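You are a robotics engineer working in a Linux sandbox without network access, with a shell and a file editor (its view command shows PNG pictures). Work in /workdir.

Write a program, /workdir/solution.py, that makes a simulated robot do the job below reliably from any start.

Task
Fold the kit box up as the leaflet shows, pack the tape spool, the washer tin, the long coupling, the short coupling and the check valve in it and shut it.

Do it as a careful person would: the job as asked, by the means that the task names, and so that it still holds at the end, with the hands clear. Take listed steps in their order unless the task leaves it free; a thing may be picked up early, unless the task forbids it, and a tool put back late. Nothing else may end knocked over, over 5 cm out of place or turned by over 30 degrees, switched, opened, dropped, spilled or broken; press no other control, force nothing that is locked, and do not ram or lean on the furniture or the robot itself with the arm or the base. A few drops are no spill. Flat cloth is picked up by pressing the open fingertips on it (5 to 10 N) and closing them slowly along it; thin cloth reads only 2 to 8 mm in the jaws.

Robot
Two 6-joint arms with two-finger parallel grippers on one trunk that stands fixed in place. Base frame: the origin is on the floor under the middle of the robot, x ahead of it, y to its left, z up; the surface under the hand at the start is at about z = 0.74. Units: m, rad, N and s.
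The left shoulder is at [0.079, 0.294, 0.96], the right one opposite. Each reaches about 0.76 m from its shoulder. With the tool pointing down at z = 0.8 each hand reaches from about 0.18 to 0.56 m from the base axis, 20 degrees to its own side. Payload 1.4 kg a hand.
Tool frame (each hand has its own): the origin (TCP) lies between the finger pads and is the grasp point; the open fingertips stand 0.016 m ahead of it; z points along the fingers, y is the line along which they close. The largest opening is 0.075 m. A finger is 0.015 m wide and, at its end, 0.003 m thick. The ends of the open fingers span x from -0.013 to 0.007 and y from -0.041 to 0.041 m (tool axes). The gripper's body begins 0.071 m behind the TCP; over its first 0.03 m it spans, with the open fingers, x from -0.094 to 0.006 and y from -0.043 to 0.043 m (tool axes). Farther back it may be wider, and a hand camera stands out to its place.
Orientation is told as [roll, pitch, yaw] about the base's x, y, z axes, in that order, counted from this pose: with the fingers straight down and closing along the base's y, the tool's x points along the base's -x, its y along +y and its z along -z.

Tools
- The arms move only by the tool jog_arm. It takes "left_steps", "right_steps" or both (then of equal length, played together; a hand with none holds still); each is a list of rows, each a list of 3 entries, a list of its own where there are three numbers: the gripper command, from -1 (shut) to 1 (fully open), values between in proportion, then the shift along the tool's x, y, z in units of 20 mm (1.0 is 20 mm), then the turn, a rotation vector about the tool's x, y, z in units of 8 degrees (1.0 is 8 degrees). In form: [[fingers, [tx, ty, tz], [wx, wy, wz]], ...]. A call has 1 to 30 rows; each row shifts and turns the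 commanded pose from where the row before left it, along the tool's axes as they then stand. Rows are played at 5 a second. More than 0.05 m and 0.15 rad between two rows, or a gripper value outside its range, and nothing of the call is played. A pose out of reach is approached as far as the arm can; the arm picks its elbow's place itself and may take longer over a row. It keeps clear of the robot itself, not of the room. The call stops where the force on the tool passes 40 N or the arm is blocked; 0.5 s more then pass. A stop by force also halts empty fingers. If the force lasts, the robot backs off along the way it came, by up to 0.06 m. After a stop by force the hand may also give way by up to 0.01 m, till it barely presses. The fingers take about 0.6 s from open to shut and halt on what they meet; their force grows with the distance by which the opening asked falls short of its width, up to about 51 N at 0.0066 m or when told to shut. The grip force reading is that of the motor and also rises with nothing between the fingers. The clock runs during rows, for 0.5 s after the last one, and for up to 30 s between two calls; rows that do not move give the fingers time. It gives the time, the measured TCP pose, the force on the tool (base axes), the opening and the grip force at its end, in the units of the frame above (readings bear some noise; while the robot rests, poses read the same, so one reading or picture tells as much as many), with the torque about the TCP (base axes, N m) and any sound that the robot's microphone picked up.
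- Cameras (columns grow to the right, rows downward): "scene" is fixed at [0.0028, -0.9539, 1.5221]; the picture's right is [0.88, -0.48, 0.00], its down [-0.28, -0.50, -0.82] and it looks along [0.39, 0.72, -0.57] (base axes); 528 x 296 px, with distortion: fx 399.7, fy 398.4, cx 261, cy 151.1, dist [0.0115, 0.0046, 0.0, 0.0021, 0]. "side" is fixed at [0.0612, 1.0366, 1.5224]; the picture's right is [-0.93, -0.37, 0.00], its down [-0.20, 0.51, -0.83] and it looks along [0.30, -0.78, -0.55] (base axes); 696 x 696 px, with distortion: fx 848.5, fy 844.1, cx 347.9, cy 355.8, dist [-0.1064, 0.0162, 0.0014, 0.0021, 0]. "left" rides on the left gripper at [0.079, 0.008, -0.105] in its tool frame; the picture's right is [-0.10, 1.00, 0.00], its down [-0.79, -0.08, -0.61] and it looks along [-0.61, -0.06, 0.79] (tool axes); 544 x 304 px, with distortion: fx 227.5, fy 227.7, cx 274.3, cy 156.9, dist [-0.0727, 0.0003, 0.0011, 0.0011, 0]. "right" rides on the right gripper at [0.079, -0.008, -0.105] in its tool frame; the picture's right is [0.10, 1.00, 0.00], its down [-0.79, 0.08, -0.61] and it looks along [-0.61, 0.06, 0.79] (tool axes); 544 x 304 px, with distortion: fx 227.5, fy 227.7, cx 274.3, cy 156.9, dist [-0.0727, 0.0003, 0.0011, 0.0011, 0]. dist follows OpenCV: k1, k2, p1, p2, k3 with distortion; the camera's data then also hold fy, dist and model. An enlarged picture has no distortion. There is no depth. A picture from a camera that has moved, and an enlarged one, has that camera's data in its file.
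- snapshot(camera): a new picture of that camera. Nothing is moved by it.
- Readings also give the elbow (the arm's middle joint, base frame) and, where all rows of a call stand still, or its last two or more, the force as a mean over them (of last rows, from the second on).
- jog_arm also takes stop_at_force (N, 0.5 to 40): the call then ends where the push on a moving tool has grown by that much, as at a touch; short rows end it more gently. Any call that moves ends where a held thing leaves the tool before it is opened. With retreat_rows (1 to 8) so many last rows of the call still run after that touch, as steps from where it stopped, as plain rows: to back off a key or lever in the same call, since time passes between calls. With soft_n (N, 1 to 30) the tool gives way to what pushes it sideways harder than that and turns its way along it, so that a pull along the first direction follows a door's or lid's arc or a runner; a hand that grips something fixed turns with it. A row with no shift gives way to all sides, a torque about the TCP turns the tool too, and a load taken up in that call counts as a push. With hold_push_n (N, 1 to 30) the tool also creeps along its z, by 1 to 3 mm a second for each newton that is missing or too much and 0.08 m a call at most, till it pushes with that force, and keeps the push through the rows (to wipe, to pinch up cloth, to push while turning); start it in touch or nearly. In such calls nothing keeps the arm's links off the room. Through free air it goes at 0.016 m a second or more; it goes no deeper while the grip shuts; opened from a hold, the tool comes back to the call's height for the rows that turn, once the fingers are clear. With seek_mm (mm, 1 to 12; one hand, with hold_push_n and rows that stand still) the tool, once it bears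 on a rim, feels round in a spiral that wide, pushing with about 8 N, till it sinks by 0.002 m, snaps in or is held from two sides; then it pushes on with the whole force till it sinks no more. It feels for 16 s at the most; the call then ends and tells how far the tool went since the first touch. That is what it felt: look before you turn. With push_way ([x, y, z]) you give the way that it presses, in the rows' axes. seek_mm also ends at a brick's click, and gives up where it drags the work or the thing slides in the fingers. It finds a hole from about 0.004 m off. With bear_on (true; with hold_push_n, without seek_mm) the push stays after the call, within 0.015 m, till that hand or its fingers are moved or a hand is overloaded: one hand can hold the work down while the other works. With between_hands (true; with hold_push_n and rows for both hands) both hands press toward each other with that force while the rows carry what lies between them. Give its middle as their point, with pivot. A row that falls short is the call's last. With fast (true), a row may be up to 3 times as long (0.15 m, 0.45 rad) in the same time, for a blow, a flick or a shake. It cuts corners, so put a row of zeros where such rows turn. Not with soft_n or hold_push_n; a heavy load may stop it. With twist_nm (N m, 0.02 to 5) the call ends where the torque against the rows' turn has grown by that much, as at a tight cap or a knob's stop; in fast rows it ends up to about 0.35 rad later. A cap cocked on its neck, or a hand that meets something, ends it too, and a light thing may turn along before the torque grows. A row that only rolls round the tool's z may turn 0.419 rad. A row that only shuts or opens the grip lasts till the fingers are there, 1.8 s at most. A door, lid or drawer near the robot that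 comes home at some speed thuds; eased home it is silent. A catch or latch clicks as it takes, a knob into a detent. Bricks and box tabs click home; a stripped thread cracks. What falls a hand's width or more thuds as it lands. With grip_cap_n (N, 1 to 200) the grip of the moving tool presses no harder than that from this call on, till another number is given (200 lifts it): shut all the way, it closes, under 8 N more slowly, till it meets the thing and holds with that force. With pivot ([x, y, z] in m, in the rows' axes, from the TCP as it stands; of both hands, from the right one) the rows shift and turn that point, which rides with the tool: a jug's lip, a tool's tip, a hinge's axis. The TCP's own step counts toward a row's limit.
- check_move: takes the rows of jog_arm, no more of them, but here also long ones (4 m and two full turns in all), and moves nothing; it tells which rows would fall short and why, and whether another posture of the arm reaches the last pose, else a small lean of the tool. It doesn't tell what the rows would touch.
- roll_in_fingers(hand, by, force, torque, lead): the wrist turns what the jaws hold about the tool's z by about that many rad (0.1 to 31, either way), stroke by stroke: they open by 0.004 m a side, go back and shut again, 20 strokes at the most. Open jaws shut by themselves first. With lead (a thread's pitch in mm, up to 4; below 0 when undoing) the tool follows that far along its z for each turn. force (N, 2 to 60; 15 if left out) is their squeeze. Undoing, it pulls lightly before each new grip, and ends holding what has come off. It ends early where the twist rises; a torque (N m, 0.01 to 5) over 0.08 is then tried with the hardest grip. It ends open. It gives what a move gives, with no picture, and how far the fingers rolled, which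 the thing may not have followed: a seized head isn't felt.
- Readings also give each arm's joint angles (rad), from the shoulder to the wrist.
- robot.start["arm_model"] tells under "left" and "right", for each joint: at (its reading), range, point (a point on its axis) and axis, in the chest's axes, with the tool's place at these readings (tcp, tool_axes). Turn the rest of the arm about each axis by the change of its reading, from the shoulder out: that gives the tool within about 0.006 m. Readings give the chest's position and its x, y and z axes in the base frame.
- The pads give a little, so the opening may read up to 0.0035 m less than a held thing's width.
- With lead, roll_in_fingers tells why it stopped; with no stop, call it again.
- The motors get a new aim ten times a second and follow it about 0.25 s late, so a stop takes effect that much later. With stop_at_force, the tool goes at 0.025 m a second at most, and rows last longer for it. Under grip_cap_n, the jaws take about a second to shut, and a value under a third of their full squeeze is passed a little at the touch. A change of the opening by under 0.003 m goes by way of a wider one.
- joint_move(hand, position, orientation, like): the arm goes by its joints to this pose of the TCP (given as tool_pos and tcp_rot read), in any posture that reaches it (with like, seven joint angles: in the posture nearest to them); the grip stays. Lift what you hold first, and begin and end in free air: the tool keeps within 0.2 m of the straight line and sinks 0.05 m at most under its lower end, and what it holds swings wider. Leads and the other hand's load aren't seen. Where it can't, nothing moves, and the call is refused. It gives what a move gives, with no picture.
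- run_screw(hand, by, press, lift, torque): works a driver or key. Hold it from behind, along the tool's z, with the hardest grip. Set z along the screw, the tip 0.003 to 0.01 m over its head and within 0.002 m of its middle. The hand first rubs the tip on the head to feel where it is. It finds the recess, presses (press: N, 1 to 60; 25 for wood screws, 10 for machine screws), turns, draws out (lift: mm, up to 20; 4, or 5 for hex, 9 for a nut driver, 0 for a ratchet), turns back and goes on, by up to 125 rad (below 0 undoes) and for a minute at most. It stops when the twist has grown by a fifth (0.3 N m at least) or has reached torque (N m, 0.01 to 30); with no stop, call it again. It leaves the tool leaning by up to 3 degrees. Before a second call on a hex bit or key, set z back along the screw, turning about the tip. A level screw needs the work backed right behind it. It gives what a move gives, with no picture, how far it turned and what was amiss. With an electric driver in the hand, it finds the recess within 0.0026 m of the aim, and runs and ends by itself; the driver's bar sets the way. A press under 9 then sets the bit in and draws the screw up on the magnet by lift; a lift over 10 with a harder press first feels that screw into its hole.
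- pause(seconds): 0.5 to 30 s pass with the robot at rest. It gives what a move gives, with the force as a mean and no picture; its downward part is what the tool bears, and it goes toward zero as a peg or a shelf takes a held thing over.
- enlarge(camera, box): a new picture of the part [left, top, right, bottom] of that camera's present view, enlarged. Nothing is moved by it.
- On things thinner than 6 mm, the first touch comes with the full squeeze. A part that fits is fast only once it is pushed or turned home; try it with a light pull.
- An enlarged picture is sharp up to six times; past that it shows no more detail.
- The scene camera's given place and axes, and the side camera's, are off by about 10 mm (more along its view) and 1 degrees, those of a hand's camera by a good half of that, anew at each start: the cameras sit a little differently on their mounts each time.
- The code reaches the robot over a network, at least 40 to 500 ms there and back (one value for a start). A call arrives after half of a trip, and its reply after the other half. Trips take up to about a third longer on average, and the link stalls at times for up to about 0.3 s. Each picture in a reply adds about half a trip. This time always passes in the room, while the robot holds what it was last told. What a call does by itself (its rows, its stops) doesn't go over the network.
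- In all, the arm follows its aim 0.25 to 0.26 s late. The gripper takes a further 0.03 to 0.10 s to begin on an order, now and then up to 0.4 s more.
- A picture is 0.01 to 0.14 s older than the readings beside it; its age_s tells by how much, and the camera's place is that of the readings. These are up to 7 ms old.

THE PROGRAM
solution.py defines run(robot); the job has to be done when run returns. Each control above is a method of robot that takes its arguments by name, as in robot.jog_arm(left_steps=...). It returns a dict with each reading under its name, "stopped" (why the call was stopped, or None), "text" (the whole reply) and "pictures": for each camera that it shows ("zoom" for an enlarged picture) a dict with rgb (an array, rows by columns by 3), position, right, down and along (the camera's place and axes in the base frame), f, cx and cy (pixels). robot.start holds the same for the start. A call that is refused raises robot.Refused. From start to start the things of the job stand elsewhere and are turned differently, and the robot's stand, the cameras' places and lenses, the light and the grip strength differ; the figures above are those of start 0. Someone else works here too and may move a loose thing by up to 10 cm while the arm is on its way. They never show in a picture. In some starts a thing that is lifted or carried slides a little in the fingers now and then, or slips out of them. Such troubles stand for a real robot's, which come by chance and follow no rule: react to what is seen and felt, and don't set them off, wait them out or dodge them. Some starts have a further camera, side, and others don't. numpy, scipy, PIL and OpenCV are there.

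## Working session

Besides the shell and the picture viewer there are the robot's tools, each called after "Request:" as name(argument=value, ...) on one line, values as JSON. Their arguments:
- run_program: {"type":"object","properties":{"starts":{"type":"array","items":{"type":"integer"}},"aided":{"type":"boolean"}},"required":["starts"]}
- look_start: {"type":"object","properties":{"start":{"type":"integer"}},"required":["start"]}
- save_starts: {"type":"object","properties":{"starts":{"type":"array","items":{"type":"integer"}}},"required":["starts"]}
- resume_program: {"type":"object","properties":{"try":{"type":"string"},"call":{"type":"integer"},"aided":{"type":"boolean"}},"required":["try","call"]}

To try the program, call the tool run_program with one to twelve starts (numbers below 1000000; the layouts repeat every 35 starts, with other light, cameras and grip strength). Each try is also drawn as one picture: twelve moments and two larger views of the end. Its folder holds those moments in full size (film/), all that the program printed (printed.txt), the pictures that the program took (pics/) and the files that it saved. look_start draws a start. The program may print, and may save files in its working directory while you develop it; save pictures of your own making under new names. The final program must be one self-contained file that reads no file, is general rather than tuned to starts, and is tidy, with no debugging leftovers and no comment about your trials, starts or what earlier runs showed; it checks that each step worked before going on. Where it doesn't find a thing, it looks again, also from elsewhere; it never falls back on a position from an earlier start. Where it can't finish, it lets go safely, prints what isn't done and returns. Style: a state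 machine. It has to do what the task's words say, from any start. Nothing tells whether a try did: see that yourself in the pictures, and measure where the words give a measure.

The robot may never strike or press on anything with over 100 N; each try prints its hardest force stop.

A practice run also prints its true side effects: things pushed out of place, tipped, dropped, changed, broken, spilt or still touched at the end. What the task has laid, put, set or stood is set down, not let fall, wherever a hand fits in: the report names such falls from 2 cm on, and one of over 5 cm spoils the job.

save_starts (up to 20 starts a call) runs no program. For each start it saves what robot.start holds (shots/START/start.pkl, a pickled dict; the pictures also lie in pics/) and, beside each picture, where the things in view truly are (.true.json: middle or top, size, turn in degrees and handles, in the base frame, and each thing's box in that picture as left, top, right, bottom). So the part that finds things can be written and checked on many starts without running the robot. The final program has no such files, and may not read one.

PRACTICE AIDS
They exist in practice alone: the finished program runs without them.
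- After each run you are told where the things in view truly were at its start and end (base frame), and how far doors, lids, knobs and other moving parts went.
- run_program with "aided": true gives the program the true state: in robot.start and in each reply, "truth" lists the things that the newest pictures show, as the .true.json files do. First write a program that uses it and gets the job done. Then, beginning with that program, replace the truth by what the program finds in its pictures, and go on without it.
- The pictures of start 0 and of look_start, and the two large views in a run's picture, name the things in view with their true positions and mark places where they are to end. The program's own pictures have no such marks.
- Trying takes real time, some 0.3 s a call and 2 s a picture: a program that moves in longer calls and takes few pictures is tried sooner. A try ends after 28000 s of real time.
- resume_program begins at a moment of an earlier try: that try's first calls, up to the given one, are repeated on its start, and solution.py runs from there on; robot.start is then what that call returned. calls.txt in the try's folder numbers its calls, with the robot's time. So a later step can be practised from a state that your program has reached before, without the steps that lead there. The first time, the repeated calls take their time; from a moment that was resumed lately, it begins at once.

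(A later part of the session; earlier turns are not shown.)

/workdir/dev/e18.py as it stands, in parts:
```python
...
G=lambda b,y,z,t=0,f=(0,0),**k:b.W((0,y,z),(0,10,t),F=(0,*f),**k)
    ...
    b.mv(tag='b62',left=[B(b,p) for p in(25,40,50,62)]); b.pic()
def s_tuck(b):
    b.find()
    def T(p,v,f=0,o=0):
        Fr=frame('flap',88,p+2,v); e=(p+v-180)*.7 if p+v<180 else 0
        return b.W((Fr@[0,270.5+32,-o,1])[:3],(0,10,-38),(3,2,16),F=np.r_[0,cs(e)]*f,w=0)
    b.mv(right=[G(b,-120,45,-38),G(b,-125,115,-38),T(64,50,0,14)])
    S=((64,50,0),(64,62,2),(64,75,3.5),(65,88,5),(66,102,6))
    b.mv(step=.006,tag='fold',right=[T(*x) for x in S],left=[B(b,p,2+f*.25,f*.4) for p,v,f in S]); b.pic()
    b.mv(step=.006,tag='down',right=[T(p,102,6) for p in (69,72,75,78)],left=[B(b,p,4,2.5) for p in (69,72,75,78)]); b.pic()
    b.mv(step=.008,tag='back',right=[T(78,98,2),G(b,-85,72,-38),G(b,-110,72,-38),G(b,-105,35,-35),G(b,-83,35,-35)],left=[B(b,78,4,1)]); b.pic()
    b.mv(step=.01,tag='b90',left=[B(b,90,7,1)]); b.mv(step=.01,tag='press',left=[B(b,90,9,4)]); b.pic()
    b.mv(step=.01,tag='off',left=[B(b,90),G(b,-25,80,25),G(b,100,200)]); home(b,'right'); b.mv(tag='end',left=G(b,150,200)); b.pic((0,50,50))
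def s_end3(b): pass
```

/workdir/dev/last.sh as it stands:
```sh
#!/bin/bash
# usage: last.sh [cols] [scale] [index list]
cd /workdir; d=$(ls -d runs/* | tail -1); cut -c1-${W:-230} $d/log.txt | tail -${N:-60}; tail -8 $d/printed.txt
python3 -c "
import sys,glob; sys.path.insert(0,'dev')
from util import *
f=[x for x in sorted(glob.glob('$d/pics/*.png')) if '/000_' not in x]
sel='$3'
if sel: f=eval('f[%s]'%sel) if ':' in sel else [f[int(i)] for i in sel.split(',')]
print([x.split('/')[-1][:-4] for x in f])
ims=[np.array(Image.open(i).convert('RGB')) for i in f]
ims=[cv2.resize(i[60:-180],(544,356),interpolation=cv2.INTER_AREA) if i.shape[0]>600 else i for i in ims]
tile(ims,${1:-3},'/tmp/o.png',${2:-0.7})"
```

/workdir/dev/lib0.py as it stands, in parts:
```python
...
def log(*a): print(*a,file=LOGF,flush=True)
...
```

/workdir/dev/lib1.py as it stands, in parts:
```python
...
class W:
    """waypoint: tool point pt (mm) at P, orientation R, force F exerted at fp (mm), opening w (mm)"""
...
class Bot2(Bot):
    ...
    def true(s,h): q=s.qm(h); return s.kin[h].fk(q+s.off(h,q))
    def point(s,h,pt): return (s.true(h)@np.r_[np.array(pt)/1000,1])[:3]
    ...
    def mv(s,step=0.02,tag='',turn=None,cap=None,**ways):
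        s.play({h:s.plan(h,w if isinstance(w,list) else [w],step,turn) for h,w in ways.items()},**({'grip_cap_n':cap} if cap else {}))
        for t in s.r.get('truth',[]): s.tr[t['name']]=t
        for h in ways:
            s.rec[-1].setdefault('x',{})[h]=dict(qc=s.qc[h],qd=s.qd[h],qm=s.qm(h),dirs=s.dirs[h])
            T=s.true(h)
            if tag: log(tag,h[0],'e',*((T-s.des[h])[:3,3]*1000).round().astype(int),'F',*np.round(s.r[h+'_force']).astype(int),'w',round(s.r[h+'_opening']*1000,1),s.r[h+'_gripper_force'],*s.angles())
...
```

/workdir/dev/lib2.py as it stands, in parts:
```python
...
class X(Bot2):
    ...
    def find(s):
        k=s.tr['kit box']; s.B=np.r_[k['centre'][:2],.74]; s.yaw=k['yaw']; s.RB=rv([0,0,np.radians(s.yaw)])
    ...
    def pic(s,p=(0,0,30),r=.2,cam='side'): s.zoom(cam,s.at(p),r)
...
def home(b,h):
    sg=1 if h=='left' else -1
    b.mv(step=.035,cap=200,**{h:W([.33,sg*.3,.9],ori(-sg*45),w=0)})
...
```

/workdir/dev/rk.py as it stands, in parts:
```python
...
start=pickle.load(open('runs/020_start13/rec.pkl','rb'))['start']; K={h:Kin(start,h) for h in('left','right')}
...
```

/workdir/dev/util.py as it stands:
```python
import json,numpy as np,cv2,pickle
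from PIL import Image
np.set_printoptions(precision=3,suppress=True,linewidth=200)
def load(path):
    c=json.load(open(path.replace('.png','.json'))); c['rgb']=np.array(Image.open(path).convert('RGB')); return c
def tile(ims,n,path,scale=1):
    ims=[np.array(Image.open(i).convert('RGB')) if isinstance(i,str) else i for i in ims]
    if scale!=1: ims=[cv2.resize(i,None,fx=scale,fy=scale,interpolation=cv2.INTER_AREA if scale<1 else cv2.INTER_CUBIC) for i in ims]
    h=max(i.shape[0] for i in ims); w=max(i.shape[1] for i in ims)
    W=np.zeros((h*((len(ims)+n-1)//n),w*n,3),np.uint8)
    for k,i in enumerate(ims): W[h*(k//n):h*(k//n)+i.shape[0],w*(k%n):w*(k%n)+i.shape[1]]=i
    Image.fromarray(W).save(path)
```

View /tmp/o.png

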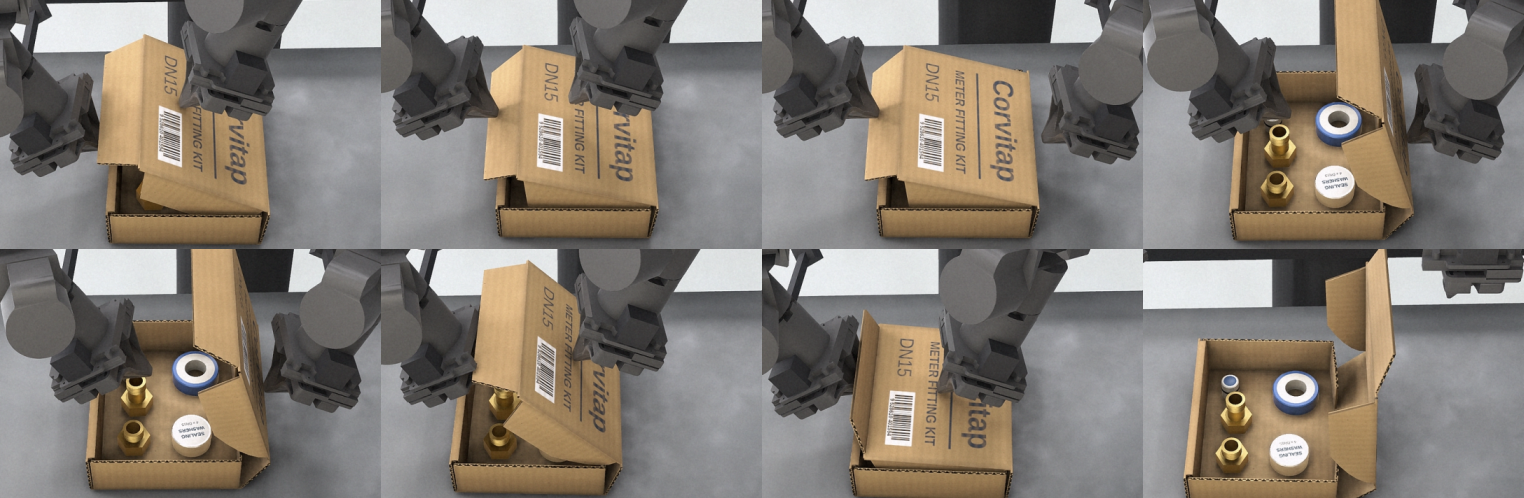

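```bash
cd /workdir
python3 - <<'E'
s=open('dev/e18.py').read()
s=s[:s.index('def s_tuck')]+'''def s_tuck(b):
    b.find(); FP=(-1.5,3,16); LP=(-1.5,37.5,16); loc=lambda h,p:(b.point(h,p)-b.B)@b.RB*1000
    T=lambda y,z,f=0,g=0:b.W((0,y,z),(0,10,-32),FP,F=(0,f,-g),w=0)
    K=lambda y,z,f=0,t=31,g=0:b.W((0,y,z),(0,10,t),LP,F=(0,-f,-g),M=b.RB@[g*.066,0,0],w=75)
    b.mv(right=[G(b,-120,45,-35),G(b,-125,125,-35),T(-70,128)])
    b.mv(step=.008,tag='on',right=[T(-69,112),T(-73,96,.3,1),T(-76,82,.7,1.3)])
    b.mv(tag='behind',left=[G(b,0,135,25),K(95,110),K(92,60),K(90,40),K(83,40)]); b.pic()
    for y,f in ((-72,2),(-66,3.5),(-60,4.5),(-55,5),(-53,5.4),(-53,6),(-53,6.6),(-53,7.3),(-53,8)):
        b.mv(step=.006,tag='fold',right=[T(y,80,f,1.3)],left=[K(82,40,f,31,max(0,f-4))]); F=loc('right',FP); L=loc('left',LP); log(F.round(),L.round())
        if L[1]-F[1]<135: break
    b.pic()
    b.mv(step=.006,turn=.03,tag='down',right=[T(y-4,64,f,1.5)],left=[K(82,40,f,21,4)]); b.pic()
    b.mv(step=.006,tag='relax',right=[T(-70,64,0,0)],left=[K(84,40,0,21,3)]); b.pic()
    b.mv(tag='top',right=[T(-85,70),T(-80,105),T(-52,100),T(-52,85)])
    b.mv(step=.01,tag='b90',right=[T(-54,54,0,6)],left=[K(95,70)]); b.pic(); b.mv(step=.01,tag='press',right=[T(-54,54,0,11)]); b.pic()
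    b.mv(step=.01,tag='off',right=[T(-54,56),T(-54,80),T(-100,200)]); b.pic(); home(b,'right'); b.mv(tag='end',left=G(b,150,200)); b.pic((0,50,50))
def s_end3(b): pass
'''
open('dev/e20.py','w').write(s)
E
python3 dev/mk.py e20.py 56 tuck
```

```text
runs/056_start13 call 272
dry rows 137 == tuck | == end3
```

```bash
cd /workdir; ls runs | tail -2; tail -22 solution.py | cut -c1-160
```

```text
057_start13
058_start13
    go(b,'left',G(b,335,130,45,w=0)); go(b,'right',G(b,-73,100,w=30)); b.mv(right=[G(b,-73,30)]); b.mv(tag='hold',right=[G(b,-73,30,w=0)]*4+[G(b,-73,30,f=(0,-10
    b.mv(left=[G(b,320,55,50),A(a0,50,0)]); b.mv(step=.015,tag='a90',left=[A(a0+8,48),A(45,35),A(60,25),A(75,12),A(90,0)])
    b.mv(tag='b15',left=[B(b,0),B(b,10)])
    b.mv(tag='leave',right=[G(b,-73,30)]+[G(b,-73,30,w=30)]*3+[G(b,-75,68),G(b,-115,68,-30),G(b,-100,42,-35,w=0),G(b,-83,38,-35)]); b.find()
    b.mv(tag='b62',left=[B(b,p) for p in(25,40,50,62)]); b.pic()
def s_tuck(b):
    b.find(); FP=(-1.5,3,16); LP=(-1.5,37.5,16); loc=lambda h,p:(b.point(h,p)-b.B)@b.RB*1000
    T=lambda y,z,f=0,g=0:b.W((0,y,z),(0,10,-32),FP,F=(0,f,-g),w=0)
    K=lambda y,z,f=0,t=31,g=0:b.W((0,y,z),(0,10,t),LP,F=(0,-f,-g),M=b.RB@[g*.066,0,0],w=75)
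    b.mv(right=[G(b,-120,45,-35),G(b,-125,125,-35),T(-70,128)])
    b.mv(step=.008,tag='on',right=[T(-69,112),T(-73,96,.3,1),T(-76,82,.7,1.3)])
    b.mv(tag='behind',left=[G(b,0,135,25),K(95,110),K(92,60),K(90,40),K(83,40)]); b.pic()
    for y,f in ((-72,2),(-66,3.5),(-60,4.5),(-55,5),(-53,5.4),(-53,6),(-53,6.6),(-53,7.3),(-53,8)):
        b.mv(step=.006,tag='fold',right=[T(y,80,f,1.3)],left=[K(82,40,f,31,max(0,f-4))]); F=loc('right',FP); L=loc('left',LP); log(F.round(),L.round())
        if L[1]-F[1]<135: break
    b.pic()
    b.mv(step=.006,turn=.03,tag='down',right=[T(y-4,64,f,1.5)],left=[K(82,40,f,21,4)]); b.pic()
    b.mv(step=.006,tag='relax',right=[T(-70,64,0,0)],left=[K(84,40,0,21,3)]); b.pic()
    b.mv(tag='top',right=[T(-85,70),T(-80,105),T(-52,100),T(-52,85)])
    b.mv(step=.01,tag='b90',right=[T(-54,54,0,6)],left=[K(95,70)]); b.pic(); b.mv(step=.01,tag='press',right=[T(-54,54,0,11)]); b.pic()
    b.mv(step=.01,tag='off',right=[T(-54,56),T(-54,80),T(-100,200)]); b.pic(); home(b,'right'); b.mv(tag='end',left=G(b,150,200)); b.pic((0,50,50))
def s_end3(b): pass
```

Request:
resume_program(try="056_start13", call=272, aided=true)

```text
start 13: the program ran to its end; ended at 862 s after 25 calls; force stops 0; side effects: none; picture: runs/059_start13/film.png
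truly, at the start (base frame, m): kit box middle [0.398, -0.116, 0.741], turned 0.0 degrees; tape spool middle [0.275, 0.282, 0.748], turned 92.0 degrees; kit box inside top [0.398, -0.114, 0.743], turned 0.0 degrees; washer tin middle [0.341, 0.249, 0.75], turned -176.0 degrees; long coupling middle [0.299, -0.309, 0.761], turned 121.0 degrees; short coupling middle [0.243, -0.447, 0.754], turned 141.0 degrees; check valve middle [0.304, -0.366, 0.752], turned -172.0 degrees; kit box left front ear middle [0.28, -0.217, 0.741], turned to 0.0 degrees (shut 90.0, open 0.0); kit box inner wall middle [0.397, -0.275, 0.741], turned to 0.0 degrees (shut 90.0, open 0.0); kit box wall top middle [0.397, -0.247, 0.741], turned to 0.0 degrees (shut 90.0, open 0.0); kit box front wall middle [0.397, -0.218, 0.741], turned to 0.0 degrees (shut 90.0, open 0.0); kit box left side middle [0.281, -0.115, 0.741], turned to -0.0 degrees (shut 90.0, open 0.0); kit box right front ear middle [0.515, -0.219, 0.741], turned to -0.0 degrees (shut 90.0, open 0.0); kit box lid flap middle [0.4, 0.176, 0.741], turned to 0.0 degrees (shut 90.0, open 0.0); kit box right side middle [0.515, -0.116, 0.742], turned to -0.0 degrees (shut 90.0, open 0.0); kit box left back ear middle [0.282, -0.013, 0.741], turned to 0.0 degrees (shut 90.0, open 0.0)
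truly, at the end (base frame, m): kit box middle [0.373, -0.075, 0.741], turned -3.0 degrees; short coupling middle [0.409, -0.111, 0.757], turned -121.0 degrees; kit box wall top middle [0.369, -0.149, 0.793], turned to 82.9 degrees (shut 90.0, open 0.0); kit box back wall middle [0.377, 0.002, 0.767], turned to 87.6 degrees (shut 90.0, open 0.0); kit box front wall middle [0.369, -0.152, 0.767], turned to 89.5 degrees (shut 90.0, open 0.0); kit box left back ear middle [0.314, 0.001, 0.767], turned to 89.5 degrees (shut 90.0, open 0.0); kit box left front ear middle [0.307, -0.145, 0.767], turned to 89.6 degrees (shut 90.0, open 0.0); kit box inner wall middle [0.369, -0.145, 0.768], turned to 96.2 degrees (shut 90.0, open 0.0); kit box right back ear middle [0.44, -0.005, 0.767], turned to 89.5 degrees (shut 90.0, open 0.0); kit box lid flap middle [0.369, -0.14, 0.767], turned to 85.7 degrees (shut 90.0, open 0.0); kit box lid middle [0.373, -0.068, 0.79], turned to 94.1 degrees (shut 90.0, open 0.0); kit box right front ear middle [0.431, -0.152, 0.767], turned to 89.6 degrees (shut 90.0, open 0.0); kit box left lid wing middle [0.287, -0.066, 0.771], turned to 92.9 degrees (shut 90.0, open 0.0); kit box right lid wing middle [0.459, -0.075, 0.771], turned to 93.2 degrees (shut 90.0, open 0.0); kit box left side middle [0.281, -0.07, 0.767], turned to 89.6 degrees (shut 90.0, open 0.0); kit box right side middle [0.464, -0.08, 0.767], turned to 89.6 degrees (shut 90.0, open 0.0)
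truly, parts that move: kit box left front ear turns from 90 (shut) to 0 (open) degrees: 0 at the start, 0 to 89.6 on the way, 89.6 at the end; kit box inner wall turns from 90 (shut) to 0 (open) degrees: 0 at the start, 0 to 96.2 on the way, 96.2 at the end; kit box wall top turns from 90 (shut) to 0 (open) degrees: 0 at the start, 0 to 82.9 on the way, 82.9 at the end; kit box front wall turns from 90 (shut) to 0 (open) degrees: 0 at the start, 0 to 89.5 on the way, 89.5 at the end; kit box left side turns from 90 (shut) to 0 (open) degrees: -0 at the start, -0 to 89.6 on the way, 89.6 at the end; kit box right front ear turns from 90 (shut) to 0 (open) degrees: -0 at the start, -0 to 89.6 on the way, 89.6 at the end; kit box lid flap turns from 90 (shut) to 0 (open) degrees: 0 at the start, 0 to 126.7 on the way, 85.7 at the end; kit box right side turns from 90 (shut) to 0 (open) degrees: -0 at the start, -0 to 89.6 on the way, 89.6 at the end
```

```bash
cd /workdir; W=200 N=45 bash dev/last.sh 4 0.7 -8:
```

```text
== tuck
on r e -4 -2 -1 F 0 0 4 w 0.0 45.1 lfe=89.6 iw=96.2 wt=82.9 fw=89.5 ls=89.1 rfe=89.6 lf=57.6 rs=88.9 lbe=80.2 bw=85.1 llw=93.0 rbe=81.0 rlw=93.2 l=75.6 [0.374, -0.074, 0.741, -2.0, 0]
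behind l e -1 3 -3 F -5 4 1 w 74.9 0.0 lbe=89.3 bw=85.8 rbe=89.3 
fold r e -5 -2 -1 F 0 -3 2 w 0.0 45.2 lf=61.7 [0.374, -0.073, 0.741, -2.0, 0]
fold l e -1 -1 -1 F -3 4 1 w 74.9 0.2  
[ -5. -75.  79.] [-1. 82. 40.]
fold r e -4 -2 -1 F -4 -5 2 w 0.0 45.6 lf=77.3 l=74.4 [0.374, -0.074, 0.741, -2.0, 0]
fold l e -1 -1 -1 F -6 8 2 w 74.9 0.1  
[ -4. -68.  79.] [-1. 81. 40.]
fold r e -4 -2 -3 F -5 -5 1 w 0.0 44.8 lf=90.4 
fold l e -1 -2 -1 F -3 6 3 w 74.9 0.3  
[ -4. -62.  77.] [-1. 81. 40.]
fold r e -3 -3 -3 F -5 -6 2 w 0.0 45.4 lf=99.8 
fold l e -1 -2 -1 F -2 7 3 w 74.9 0.1  
[ -4. -58.  77.] [-1. 81. 40.]
fold r e -3 -2 -3 F -4 -6 1 w 0.0 45.0 lf=105.8 
fold l e -1 -2 -1 F -4 8 4 w 74.9 0.7  
[ -3. -55.  77.] [-1. 81. 40.]
fold r e -3 0 -3 F -2 -6 1 w 0.0 45.6 lf=109.6 
fold l e -1 -2 -1 F -3 6 2 w 74.9 0.1  
[ -3. -54.  77.] [-1. 81. 40.]
down r e -4 2 -2 F 1 -3 1 w 0.0 45.3 lf=126.7 bw=89.7 l=75.7 [0.374, -0.077, 0.741, -2.0, 0]
down l e -1 -6 2 F -5 10 4 w 74.9 0.2  
relax r e -5 -2 -3 F 4 1 -3 w 0.0 45.0 lf=92.7 bw=86.6 l=82.1 [0.373, -0.075, 0.741, -3.0, 0]
relax l e 0 -1 0 F 3 -3 1 w 74.9 0.1  
top r e -6 -2 -2 F 0 -1 3 w 0.0 45.5  
b90 r e -10 -6 -7 F 0 2 6 w 0.0 45.1 lf=86.6 lbe=91.3 bw=89.0 l=93.4 
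b90 l e -2 0 -1 F 4 -4 -2 w 74.9 0.0  
press r e -11 -6 -8 F 2 1 10 w 0.0 44.5  
off r e -1 1 -3 F 0 0 -3 w 0.0 44.6 lbe=89.5 bw=87.6 
end l e 1 -2 0 F -6 4 -3 w 74.9 0.1 lf=85.7 
== end3
['336_zoom', '343_zoom', '345_zoom', '347_zoom', '350_zoom', '352_zoom', '354_zoom', '358_zoom']
```

View /tmp/o.png

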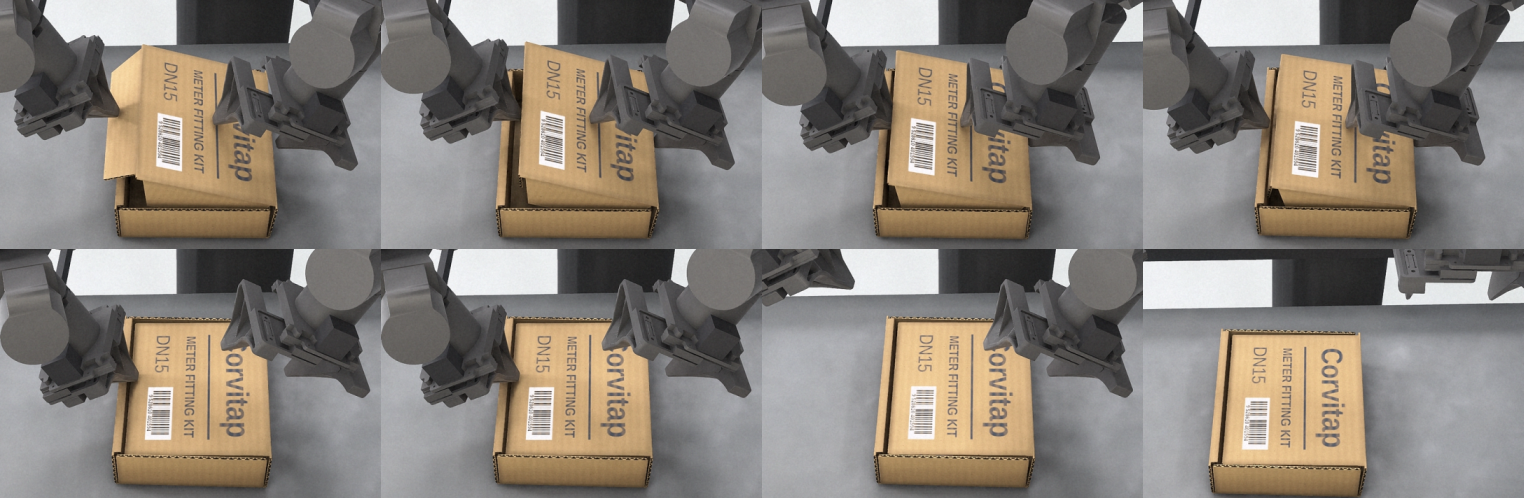

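```bash
cd /workdir; cat dev/e11.py; cat dev/e12.py; cat dev/cal.py; cat dev/util.py
```

```text
def ear(b,h,sx,sy):
    b.find(); x=(0,sy*sx); lean,r,e0,out=(15,36,-15,5) if sx>0 else (0,27,14,20)
    P=lambda s,e,z=0,o=0,**k:on(b,shift(x=sx*o,z=z)@frame(('ear',sx,sy),s,e),(sx*119,sy*(73+r)),(-sx,0),x,lean,**k)
    go(b,h,P(88,e0,45,out,w=72)); b.mv(**{h:[P(88,e0,0,out)]})
    b.mv(cap=30,tag='clamp',**{h:[P(87,e0,0,out/2,w=30)]+[P(87,e0,w=0)]*4})
    b.mv(tag='ear',**{h:[P(87,e) for e in (*range(25,146,15),150,130,110,90,110,130,150)]})
    b.mv(cap=200,tag='back',**{h:[P(87,e) for e in range(130,75,-10)]+[P(88,80,w=35)]*3+[P(88,80,50)]})
HL=('left',(-10,58),(-10,10,26)); HR=('right',(-10,-30),(10,10,-26))
def s_sides(b):
    b.mv(right=b.W((100,-60,90),(90,8),w=0),cap=200)
    hold(b,*HL,P=21)
    push(b,'right',(91.5,-50),(-1,0),90,'right side',lean=5,tilt=3,last=25); push(b,'right',(-91.5,-50),(1,0),90,'left side',lean=5,last=22)
    h,p,o=HL; b.find(); b.fake=(.384,-.04); b.mv(step=.01,tag='drag',left=[b.W((p[0],p[1]+y,0),o,F=(0,3*min(1,y/10),-12)) for y in (0,10,105)]); b.find(); unhold(b,*HL)
def s_ears(b):
    b.find(); H=('left',(0,112),HL[2]); hold(b,*H,P=13); ear(b,'right',1,-1); ear(b,'right',-1,-1); unhold(b,*H)
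    b.find(); H=('right',(0,-112),HR[2]); go(b,'right',b.W((*H[1],90),H[2],w=0)); hold(b,*H,P=13)
    ear(b,'left',1,1); ear(b,'left',-1,1); unhold(b,*H)
def s_tilt(b):
    b.find(); home(b,'left'); h='right'
    P=lambda s,t,z=0,**k:on(b,shift(z=z)@about((0,-76.5,1.5),(1,0,0),t)@frame(('side',-1),s),(-116,-12),(1,0),(0,-1),0,**k)
    go(b,h,P(88,0,55,w=50)); b.mv(right=[P(88,0)]); b.mv(cap=200,tag='clamp',right=[P(90,0,w=0)]*4)
    b.mv(tag='t50',right=[P(90,t,F=(0,0,-3)) for t in (5,15,25,35,45,55)])
    b.mv(tag='back',right=[P(90,t) for t in (40,25,10,0)]+[P(90,0,w=35)]*3+[P(90,0,60)])
def s_roll(b):
    H=('left',(-10,45),HL[2])
    b.find(); go(b,'right',b.W((-10,-160,100),(0,0,-15),w=0)); go(b,'left',b.W((*H[1],100),H[2],w=0)); hold(b,*H,P=20); a0=b.ang('front wall')
    def Q(y,z,t=0,w=0,F=(0,0)): return b.W((-30,y,z),(0,22,t),(3,w/2,16),F=(0,*F),w=w)
    def A(a,t,f=2):
        c,s=cs(a); d=cs(t); return Q(-76.5-106*c-20*d[1]-6*d[0],1.5+106*s-20*d[0]+6*d[1],t,F=(f*s+f*c*.5,f*c*.7))
    def B(p,w,f=4.5,fy=1,r=30):
        c,s=cs(p); return Q(-76.5+r*s-2*c,53+r*c+2*s,0,w,F=(f*max(c,0)+fy,-f*s))
    b.mv(right=[Q(-205,60,-35),Q(-195,22,-35),A(a0,-35,0)])
    b.mv(step=.01,tag='a90',right=[A(a0+8,-35),A(45,-32),A(60,-25),A(75,-12),A(90,0)])
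    b.mv(step=.01,tag='b60',right=[B(0,0),B(30,20),B(60,55)]); b.mv(step=.007,tag='b90',right=[B(90,60)]); b.pic()
    b.mv(step=.007,tag='b120',right=[Q(-47,38,0,60,(1.5,-8))]*2+[Q(-47,36,0,38,(1.5,-8))]*2)
    for w in (28,):
        b.mv(step=.007,tag='down',right=[Q(-80+w,14,0,w,(2,-9))]*3)
        b.mv(step=.007,tag='squeeze',right=[Q(-73,14,F=(2,-2))]*6)
def s_seat(b):
    def Q(y,z,t=0,w=0,F=(0,0),**k): return b.W((-30,y,z),(0,22,t),(3,0,16),F=(0,*F),w=w,**k)
    b.mv(step=.007,tag='up',right=[Q(-71,14,0,16,(2,0))]*2+[Q(-71,31,0,16,(2,3))]*2); b.mv(cap=30,tag='clamp',right=[Q(-73,31,F=(2,0))]*5)
    for t in (8,16,24):
        b.mv(turn=.05,tag=f't{t}',right=[Q(-73-10*cs(t)[1],31,t,F=(0,-8),M=(-.5,0,0))])
    b.pic(); b.mv(cap=200,tag='open',right=[Q(-70,31,10,w=20),Q(-66,31,w=35),Q(-66,90,w=35)]); b.pic()
def s_end(b): pass
OL=(-10,10,26); OR=(10,10,-26)
def s_end(b):
    b.find(); unhold(b,'left',(-10,45),OL); home(b,'left')
    T=lambda z,f=0:b.W((0,-70,z),(80,5),F=(0,0,-f),w=0)
    b.mv(right=[T(90),T(60)]); b.mv(step=.005,tag='top',right=[T(54,10),T(53,20),T(53,20)]); b.mv(tag='off',right=[T(54,5),T(56),T(90)])
def s_lift(b):
    h='left'
    for E,n,yaw,name,lean in (((-130,214),(1,0),-90,'left lid wing',0),((130,214),(-1,0),-90,'right lid wing',12),((15,313.3),(0,-1),0,'lid flap',0)): lift(b,h,E,n,yaw,name,lean,65)
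def s_wings(b):
    b.find(); H=('right',(0,145),OR); go(b,'left',b.W((0,290,90),(-30,5),w=0)); go(b,'right',b.W((*H[1],100),OR,w=0)); hold(b,*H,P=21)
    push(b,'left',(-86.9,222),(1,0),-90,'left lid wing',43,lean=22,last=10,end=170,cycles=1)
    b.mv(left=b.W((0,250,100),(-90,12)))
    push(b,'left',(86.9,222),(-1,0),-90,'right lid wing',43,lean=22,last=10,end=170,cycles=1)
    push(b,'left',(0,270.5),(0,-1),0,'lid flap',43,lean=10,last=12,end=175,cycles=1); unhold(b,*H); b.pic((0,150,30))
def s_end2(b): pass
import os,sys; sys.path.insert(0,'/workdir/dev'); from util import *
os.chdir('/tmp'); exec(open('/workdir/dev/lib0.py').read()); os.chdir('/workdir')
from scipy.optimize import least_squares
from scipy.ndimage import map_coordinates
half=[(0,-182.5),(33,-182.5),(35,-185.7),(67,-185.7),(69,-182.5),(86.5,-182.5),(89.5,-128),(95.2,-128),(95.2,-132),(131,-132),(141,-112),(141,-73.7),(142.2,-73.7),(142.2,73.7),(141,73.7),(141,112),(131,132),(95.2,132),(96,136),(104.5,141.5),(113,151),(121.5,164),(130,181),(130,247),(88,264),(88,271.5),(82.5,271.5),(70.5,313.3),(0,313.3)]
OUT=np.array(half+[(-x,y) for x,y in half[-2:0:-1]])/1000
def samples(poly,step=0.005):
    P=[];N=[]
    for a,b in zip(poly,np.roll(poly,-1,0)):
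        L=np.linalg.norm(b-a)
        if L<0.009: continue
        n=int(L/step)
        for t in (np.arange(n)+.5)/n: P.append(a+(b-a)*t); N.append((b-a)/L)
    return np.c_[P,np.full(len(P),.003)],np.c_[N,np.zeros(len(P))]
SP,ST=samples(OUT)
def camT(c): return T_(c['position'],Rot.from_matrix(np.array([c['right'],c['down'],c['along']]).T).as_matrix())
def proj(c,T,P):
    d=(P-T[:3,3])@T[:3,:3]; z=np.maximum(d[:,2],1e-3); x=d[:,0]/z; y=d[:,1]/z
    if 'dist' in c:
        k1,k2,p1,p2,_=c['dist']; r=np.minimum(x*x+y*y,3.5); g=1+k1*r+k2*r*r
        x,y=x*g+2*p1*x*y+p2*(r+2*x*x),y*g+p1*(r+2*y*y)+2*p2*x*y
    return np.c_[c['cx']+c['f']*x,c['cy']+c.get('fy',c['f'])*y]
def fit(c,B):
    im=c['rgb'].astype('f'); card=cv2.GaussianBlur(im[...,0]-im[...,2],(0,0),0.8); lum=im.mean(2); H,W=card.shape
    T0=camT(c); P=SP@B[:3,:3].T+B[:3,3]; D=ST@B[:3,:3].T; x=np.zeros(6); mk=lambda x:T0@T_(x[:3],rv(x[3:]))
    lv=np.percentile(card,90)
    for w in (40,25,15,8,4,3):
        u=proj(c,mk(x),P); t=proj(c,mk(x),P+D*1e-3)-u; t/=np.linalg.norm(t,axis=1)[:,None]; n=np.c_[-t[:,1],t[:,0]]
        s=np.arange(-w-3,w+3.01,.25); Q=u[:,None]+n[:,None]*s[None,:,None]
        pr=map_coordinates(card,[Q[...,1],Q[...,0]],order=1,mode='nearest'); pl=map_coordinates(lum,[Q[...,1],Q[...,0]],order=1,mode='nearest')
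        g=(pr[:,8:-16]-pr[:,16:-8])*(pr[:,24:]<lv*.3)*(pl[:,24:]>.5*pl[:,:-24]); k=g.argmax(1)
        ok=(g.max(1)>lv*.25)&(u[:,0]>3)&(u[:,0]<W-4)&(u[:,1]>3)&(u[:,1]<H-4)
        m=(u+n*s[12:-12][k][:,None])[ok]
        r=least_squares(lambda x:np.r_[((proj(c,mk(x),P[ok])-m)*n[ok]).sum(1),x[:3]/.02,x[3:]/.1],x,loss='cauchy',f_scale=w/6); x=r.x
    return mk(x),ok.sum(),np.median(np.abs(r.fun[:-6])),np.sqrt(np.diag(np.linalg.inv(r.jac.T@r.jac)))
if __name__=='__main__':
    d=pickle.load(open('runs/006_start13/rec.pkl','rb')); B=T_([0.3983,-0.1157,0.74],rv([0,0,-0.0062]))
    out=[];ims=[]
    for e in d['rec']:
        if e['kind']=='move': last=e; continue
        h=e['cam']; c=e['pic']
        if h not in('left','right') or 'dist' not in c: continue
        T,n,m,sd=fit(c,B); r=last['r']
        tool=T_(r[h+'_tool_pos'],Rot.from_euler('xyz',r[h+'_tcp_rot']).as_matrix()@R0)
        M=inv(tool)@camT(c); true=T@inv(M)
        out.append(dict(h=h,q=np.array(r[h+'_joint angles'])[J6],tool=tool,cam=T,M=M,cmd=last['cmd'][h],F=np.r_[r[h+'_force'],r[h+'_ft_torque']],sd=sd))
        if len(out)%2: print(h[0],out[-1]['q'].round(2),n,round(m,2),'dp',((true-tool)[:3,3]*1000).round(1),'dR',np.degrees(vr(true[:3,:3]@tool[:3,:3].T)).round(1))
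        im=c['rgb'].copy()
        for u in proj(c,T,SP@B[:3,:3].T+B[:3,3]): cv2.circle(im,tuple(np.round(u).astype(int)),1,(255,0,0),-1)
        ims.append(im)
    pickle.dump(out,open('/tmp/cal.pkl','wb')); tile(ims[::8],3,'/tmp/o.png')
import json,numpy as np,cv2,pickle
from PIL import Image
np.set_printoptions(precision=3,suppress=True,linewidth=200)
def load(path):
    c=json.load(open(path.replace('.png','.json'))); c['rgb']=np.array(Image.open(path).convert('RGB')); return c
def tile(ims,n,path,scale=1):
    ims=[np.array(Image.open(i).convert('RGB')) if isinstance(i,str) else i for i in ims]
    if scale!=1: ims=[cv2.resize(i,None,fx=scale,fy=scale,interpolation=cv2.INTER_AREA if scale<1 else cv2.INTER_CUBIC) for i in ims]
    h=max(i.shape[0] for i in ims); w=max(i.shape[1] for i in ims)
    W=np.zeros((h*((len(ims)+n-1)//n),w*n,3),np.uint8)
    for k,i in enumerate(ims): W[h*(k//n):h*(k//n)+i.shape[0],w*(k%n):w*(k%n)+i.shape[1]]=i
    Image.fromarray(W).save(path)
```

```bash
cd /workdir; cat dev/lay.py; cat dev/rk.py; cat dev/hand.py; python3 - <<'E'
import pickle,json,glob,numpy as np
np.set_printoptions(precision=2,suppress=True,linewidth=200)
for n in range(20):
    s=pickle.load(open(f'shots/{n}/start.pkl','rb')); tr={}
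    for f in glob.glob(f'shots/{n}/pics/*.true.json'):
        j=json.load(open(f)); 
        for t in (j if isinstance(j,list) else j['things']): tr[t['name']]=t
    k=tr['kit box']; f=lambda nm:('%.2f,%+.2f'%tuple(tr[nm]['centre'][:2]) if nm in tr else '    --    ')
    print(n,f('kit box'),k['yaw'],'|',*[f(x) for x in ('tape spool','washer tin','long coupling','short coupling','check valve')],'|',[(x,f(x)) for x in tr if not x.startswith('kit box') and x not in ('tape spool','washer tin','long coupling','short coupling','check valve')],'side' in s['pictures'])
print(s.keys()); print({k:(v if k!='rgb' else v.shape) for k,v in s['pictures']['left'].items()})
E
```

```text
import sys; sys.path.insert(0,'/workdir/dev')
from cal import *
import glob
ims=[]; S=240
for s in range(20):
    st=pickle.load(open(f'shots/{s}/start.pkl','rb')); tr={}
    for f in glob.glob(f'shots/{s}/pics/*.true.json'):
        j=json.load(open(f)); 
        for t in (j if isinstance(j,list) else j['things']): tr[t['name']]=t
    ys=np.arange(0.68,-0.68,-1/S); xs=np.arange(0.95,0.05,-1/S); Y,X=np.meshgrid(ys,xs); P=np.c_[X.ravel(),Y.ravel(),np.full(X.size,.74)]
    out=np.zeros(X.shape+(3,),np.uint8)
    for cam in ('scene','side'):
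        c=st['pictures'][cam]; u=proj(c,camT(c),P).reshape(X.shape+(2,)).astype('f')
        im=cv2.remap(c['rgb'],u[...,0],u[...,1],cv2.INTER_LINEAR); m=(im.sum(2)>0)&((im.sum(2)>200)|(out.sum(2)<200)); out[m]=im[m]
    px=lambda p:(int((0.68-p[1])*S),int((0.95-p[0])*S))
    k=tr['kit box']; a=np.radians(k['yaw']); R=rv([0,0,a])[:2,:2]
    cv2.polylines(out,[np.array([px(p) for p in OUT@R.T+k['centre'][:2]])],True,(255,255,0))
    for n,col in (('tape spool',(0,0,255)),('washer tin',(255,255,255)),('long coupling',(255,0,0)),('short coupling',(255,120,0)),('check valve',(0,255,255)),('leaflet',(0,255,0))):
        if n in tr: cv2.circle(out,px(tr[n]['centre']),5,col,2)
    cv2.line(out,px((.168,.6)),px((.168,-.6)),(255,0,255)); cv2.putText(out,str(s),(3,15),0,.6,(255,0,0),2)
    ims.append(out)
tile(ims,5,'/tmp/o.png')
import os,sys,pickle; os.chdir('/tmp'); sys.path.insert(0,'/workdir/dev')
exec(open('/workdir/dev/lib0.py').read()+open('/workdir/dev/lib1.py').read()); os.chdir('/workdir')
start=pickle.load(open('runs/020_start13/rec.pkl','rb'))['start']; K={h:Kin(start,h) for h in('left','right')}
def margin(h,P,R):
    k=K[h]; T=W(P,R).T; q,e=k.ik(T,np.array(start[h+'_joint angles'])[J6])
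    return -1 if e>1e-3 else min((q-k.rng[:,0]-[0,0,.35,0,0,0]).min(),(k.rng[:,1]-q).min())
import numpy as np, itertools
from scipy.spatial import ConvexHull, cKDTree
def _box(x,y,z): return np.array(list(itertools.product(x,y,z)),float)
def _cyl(c,r,z): return np.array([(c+r*np.cos(a),r*np.sin(a),zz) for a in np.arange(0,6.28,.4) for zz in z])
def hulls(w):
    H={}
    for s in(1,-1):
        f=lambda L:np.array([(x,s*(w/2+y),z) for x0,x1,t,z in L for x in(x0,x1) for y in(0,t)],float)
        H['tip%d'%s]=f([(-9,6,3,16),(-24,6,7,-8)]); H['mid%d'%s]=f([(-24,6,7,-8),(-55,6,17,-42)]); H['root%d'%s]=f([(-55,6,17,-42),(-94,6,23,-62),(-94,6,23,-71)])
    H['rail']=_box((-84,-3),(-43,43),(-90,-71)); H['motor']=_cyl(-44,29,(-90,-195)); H['plug']=_box((-92,-70),(-15,15),(-118,-90))
    H['stalk']=np.r_[_box((-15,),(-5,5),(-133,-123)),_box((79,),(-10,10),(-120,-110))]; H['cam']=_box((69,102),(-20,20),(-130,-97))
    return H
def surf(V,step=3.):
    P=[]
    for a,b,c in V[ConvexHull(V).simplices]:
        n=int(max(np.linalg.norm(a-b),np.linalg.norm(a-c),np.linalg.norm(b-c))/step)+1
        P+=[a+(b-a)*i/n+(c-a)*j/n for i in range(n+1) for j in range(n+1-i)]
    P=np.array(P); return P[np.unique((P/step*1.3).round(),axis=0,return_index=True)[1]]
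_C={}
def cloud(w,step=3.):
    if (w,step) not in _C:
        H=hulls(w); S=[surf(v,step) for v in H.values()]
        P=np.vstack(S)/1000; _C[w,step]=P,np.repeat(list(H),[len(s) for s in S]),cKDTree(P)
    return _C[w,step]
def gap(A,wa,B,wb):
    Pa,na,ta=cloud(wa); Pb,nb,_=cloud(wb,6.); M=np.linalg.inv(A)@B
    d,i=ta.query(Pb@M[:3,:3].T+M[:3,3],distance_upper_bound=.07); j=d.argmin()
    return (round(d[j]*1000,1),str(na[i[j]]),str(nb[j])) if np.isfinite(d[j]) else (70.,'','')
0 0.44,-0.01 0.0 | 0.57,+0.35 0.38,+0.37 0.39,-0.31 0.33,-0.24 0.63,-0.12 | [] True
1 0.40,-0.07 -28.0 | 0.36,+0.33 0.60,+0.26 0.53,-0.33 0.29,-0.29 0.24,-0.27 | [] True
2 0.49,+0.02 -34.0 | 0.35,+0.33 0.53,+0.41 0.34,-0.28 0.67,-0.19 0.65,-0.29 | [] True
3 0.44,-0.13 -35.0 | 0.47,+0.34 0.68,+0.32 0.48,-0.40 0.48,-0.53 0.34,-0.37 | [] True
4 0.43,-0.00 2.0 | 0.66,+0.38 0.34,+0.35 0.54,-0.21 0.51,-0.33 0.44,-0.27 | [] True
5 0.42,-0.03 -6.0 | 0.32,+0.32 0.70,+0.18 0.33,-0.27 0.56,-0.27 0.62,-0.03 | [] True
6 0.48,-0.12 -27.0 | 0.34,+0.12 0.60,+0.28 0.32,-0.37 0.69,-0.36 0.35,-0.45 | [] True
7 0.48,-0.02 -177.0 | 0.60,+0.24 0.39,+0.23 0.46,-0.53 0.38,-0.42 0.57,-0.39 | [] True
8 0.44,-0.12 29.0 | 0.37,+0.24 0.53,+0.20 0.37,-0.53 0.23,-0.39 0.56,-0.33 | [] True
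9 0.37,-0.01 -19.0 | 0.27,+0.48 0.49,+0.43 0.61,-0.37 0.35,-0.28 0.52,-0.12 | [] True
10 0.49,-0.13 6.0 | 0.43,+0.24 0.75,+0.22 0.34,-0.44 0.31,-0.20 0.41,-0.38 | [] True
11 0.43,-0.08 6.0 | 0.34,+0.32 0.58,+0.33 0.58,-0.37 0.45,-0.29 0.35,-0.33 | [] True
12 0.46,+0.03 13.0 | 0.54,+0.42 0.46,+0.45 0.28,-0.21 0.36,-0.24 0.30,-0.27 | [] True
13 0.40,-0.12 0.0 | 0.28,+0.28 0.34,+0.25 0.30,-0.31 0.24,-0.45 0.30,-0.37 | [] True
14 0.50,+0.01 171.0 | 0.38,+0.48 0.46,+0.28 0.33,-0.09 0.44,-0.37 0.54,-0.36 | [] True
15 0.45,+0.04 158.0 | 0.48,+0.31 0.65,+0.30 0.41,-0.37 0.63,-0.11 0.59,-0.28 | [] True
16 0.41,+0.04 -28.0 | 0.24,+0.16 0.33,+0.39 0.53,-0.23 0.47,-0.24 0.39,-0.26 | [] True
17 0.34,-0.18 128.0 | 0.36,+0.26 0.51,+0.22 0.42,-0.51 0.57,-0.36 0.26,-0.54 | [] True
18 0.47,-0.10 -6.0 | 0.32,+0.16 0.34,+0.28 0.59,-0.43 0.29,-0.11 0.34,-0.25 | [] True
19 0.48,-0.04 -23.0 | 0.56,+0.43 0.46,+0.35 0.37,-0.25 0.57,-0.28 0.40,-0.34 | [] True
dict_keys(['stopped', 'text', 'clock', 'left_tool_pos', 'left_tcp_rot', 'left_force', 'left_ft_torque', 'left_opening', 'left_gripper_force', 'left_joint angles', 'left_elbow', 'right_tool_pos', 'right_tcp_rot', 'right_force', 'right_ft_torque', 'right_opening', 'right_gripper_force', 'right_joint angles', 'right_elbow', 'chest position', 'chest axes', 'pictures', 'arm_model'])
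{'position': array([0.19, 0.46, 1.11]), 'right': array([0.08, 1.  , 0.  ]), 'down': array([ 0.79, -0.07,  0.6 ]), 'along': array([ 0.6 , -0.05, -0.8 ]), 'f': 227.5, 'cx': 274.3, 'cy': 156.9, 'fy': 227.7, 'dist': array([-0.07,  0.  ,  0.  ,  0.  ,  0.  ]), 'model': 'radial', 'age_s': 0.115, 'rgb': (304, 544, 3)}
```

```bash
cd /workdir; python3 dev/lay.py; cp /tmp/o.png /tmp/lay.png; python3 - <<'E'
import sys,pickle; sys.path.insert(0,'dev')
from util import *
ims=[]
for n in (0,2,7,9,14,17):
    s=pickle.load(open(f'shots/{n}/start.pkl','rb'))
    ims+=[s['pictures'][c]['rgb'] for c in ('left','right','scene')]
tile(ims,3,'/tmp/o.png',0.9)
for n in range(20):
    s=pickle.load(open(f'shots/{n}/start.pkl','rb')); print(n,s['left_tool_pos'],s['left_tcp_rot'],s['right_tool_pos'],s['right_tcp_rot'],s['chest position'],round(s['pictures']['left']['f'],1),s['pictures']['left']['dist'][:1])
print(s['arm_model']['left'])
E
```

```text
0 [0.3488, 0.1834, 0.9511] [-0.021, -0.009, -0.009] [0.357, -0.176, 0.9499] [-0.009, -0.016, 0.014] [0.0001, -0.0, 0.96] 227.5 [-0.073]
1 [0.3246, 0.0912, 0.9506] [0.007, -0.017, -0.008] [0.2897, -0.164, 0.9769] [0.021, 0.002, 0.007] [0.0003, -0.0002, 0.9601] 227.5 [-0.073]
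2 [0.3162, 0.1033, 0.9716] [-0.023, -0.007, -0.017] [0.3081, -0.126, 0.9944] [0.021, -0.005, 0.014] [-0.0, -0.0001, 0.96] 227.5 [-0.073]
3 [0.2938, 0.4044, 0.9849] [0.005, 0.037, 0.014] [0.3393, -0.2748, 0.9496] [0.018, -0.014, 0.007] [0.0002, -0.0, 0.9599] 227.5 [-0.073]
4 [0.3088, 0.1242, 0.9503] [-0.012, -0.005, -0.014] [0.2565, -0.4659, 0.9939] [-0.012, 0.021, -0.018] [0.0001, 0.0001, 0.9599] 227.5 [-0.073]
5 [0.2638, 0.085, 1.0093] [0.0, -0.028, -0.012] [0.2574, -0.4723, 0.9871] [-0.007, 0.014, -0.014] [-0.0002, 0.0, 0.9601] 227.5 [-0.073]
6 [0.2718, 0.0358, 0.9518] [-0.004, -0.018, -0.014] [0.3046, -0.2591, 0.9747] [-0.019, -0.014, 0.012] [-0.0002, 0.0001, 0.96] 227.5 [-0.073]
7 [0.2909, 0.4104, 0.9495] [0.009, 0.035, 0.01] [0.3349, -0.2095, 0.9862] [0.021, -0.007, 0.01] [-0.0001, 0.0, 0.96] 227.5 [-0.073]
8 [0.2755, 0.0198, 0.9532] [-0.003, -0.03, -0.014] [0.317, -0.2373, 1.017] [0.016, -0.012, 0.009] [0.0002, 0.0001, 0.9602] 227.5 [-0.073]
9 [0.3614, 0.1559, 0.9508] [-0.026, -0.009, -0.016] [0.3344, -0.5131, 0.9533] [-0.026, -0.012, -0.017] [0.0001, -0.0002, 0.96] 227.5 [-0.073]
10 [0.2718, 0.0487, 0.9844] [-0.002, -0.024, -0.018] [0.3652, -0.3135, 0.9498] [0.007, -0.016, 0.021] [0.0002, 0.0001, 0.9601] 227.5 [-0.073]
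11 [0.2698, 0.0426, 0.9531] [-0.012, -0.014, -0.014] [0.2336, -0.4932, 0.9903] [-0.009, 0.019, -0.015] [0.0001, -0.0, 0.9602] 227.5 [-0.073]
12 [0.2454, 0.475, 0.9668] [-0.007, 0.03, 0.011] [0.3113, -0.1259, 0.9498] [-0.005, -0.016, 0.014] [0.0, 0.0001, 0.96] 227.5 [-0.073]
13 [0.3, 0.3871, 0.949] [0.011, 0.039, 0.012] [0.3114, -0.3016, 0.9499] [0.014, -0.016, 0.021] [-0.0, -0.0, 0.96] 227.5 [-0.073]
14 [0.3803, 0.2023, 0.9507] [0.016, -0.019, -0.014] [0.3086, -0.13, 0.9503] [-0.009, -0.014, 0.018] [0.0001, 0.0, 0.9598] 227.5 [-0.073]
15 [0.3154, 0.103, 0.9515] [-0.026, -0.002, -0.012] [0.3075, -0.1237, 0.9515] [0.023, 0.0, 0.012] [0.0001, -0.0, 0.9602] 227.5 [-0.073]
16 [0.3111, 0.1278, 0.951] [0.007, -0.019, -0.012] [0.2584, -0.4701, 0.9971] [-0.009, 0.023, -0.014] [0.0001, -0.0001, 0.9599] 227.5 [-0.073]
17 [0.3106, 0.3575, 0.949] [-0.01, 0.026, 0.013] [0.2424, -0.3093, 0.9499] [0.016, -0.014, 0.019] [-0.0002, 0.0, 0.9599] 227.5 [-0.073]
18 [0.3246, 0.0761, 0.951] [-0.012, -0.007, -0.017] [0.2827, -0.1841, 1.0178] [-0.009, -0.016, 0.014] [0.0001, 0.0, 0.96] 227.5 [-0.073]
19 [0.2701, 0.4518, 1.0064] [0.003, 0.009, 0.014] [0.3131, -0.1128, 0.9502] [0.021, -0.007, 0.012] [0.0001, 0.0, 0.96] 227.5 [-0.073]
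{'at': [-0.53634, 0.10175, 0.0, 1.6153, 1.431, 1.5783, -0.5229], 'range': [[-2.58309, 3.01942], [-1.53589, 2.05949], [0.0, 0.0], [0.03491, 3.05433], [-1.53589, 1.53589], [0.03491, 3.10669], [-2.05949, 2.05949]], 'point': [[0.06, 0.3, -0.0409], [0.0772, 0.3102, 0.0], [0.0772, 0.3102, 0.0], [0.1003, 0.3239, 0.2626], [0.3161, 0.4522, 0.2863], [0.3496, 0.4722, 0.212], [0.3154, 0.4521, 0.177]], 'axis': [[0.0, 0.0, -1.0], [-0.511, 0.8596, 0.0], [0.0, 0.0, 0.0], [-0.511, 0.8596, 0.0], [-0.511, 0.8596, 0.0], [0.8595, 0.511, -0.0065], [0.0094, -0.0031, 1.0]], 'slides': [False, False, False, False, False, False, False], 'tcp': [0.2701, 0.4519, 0.0464], 'tool_axes': [[-0.9999, -0.0134, 0.0094], [-0.0134, 0.9999, 0.0032], [-0.0094, 0.0031, -1.0]]}
```

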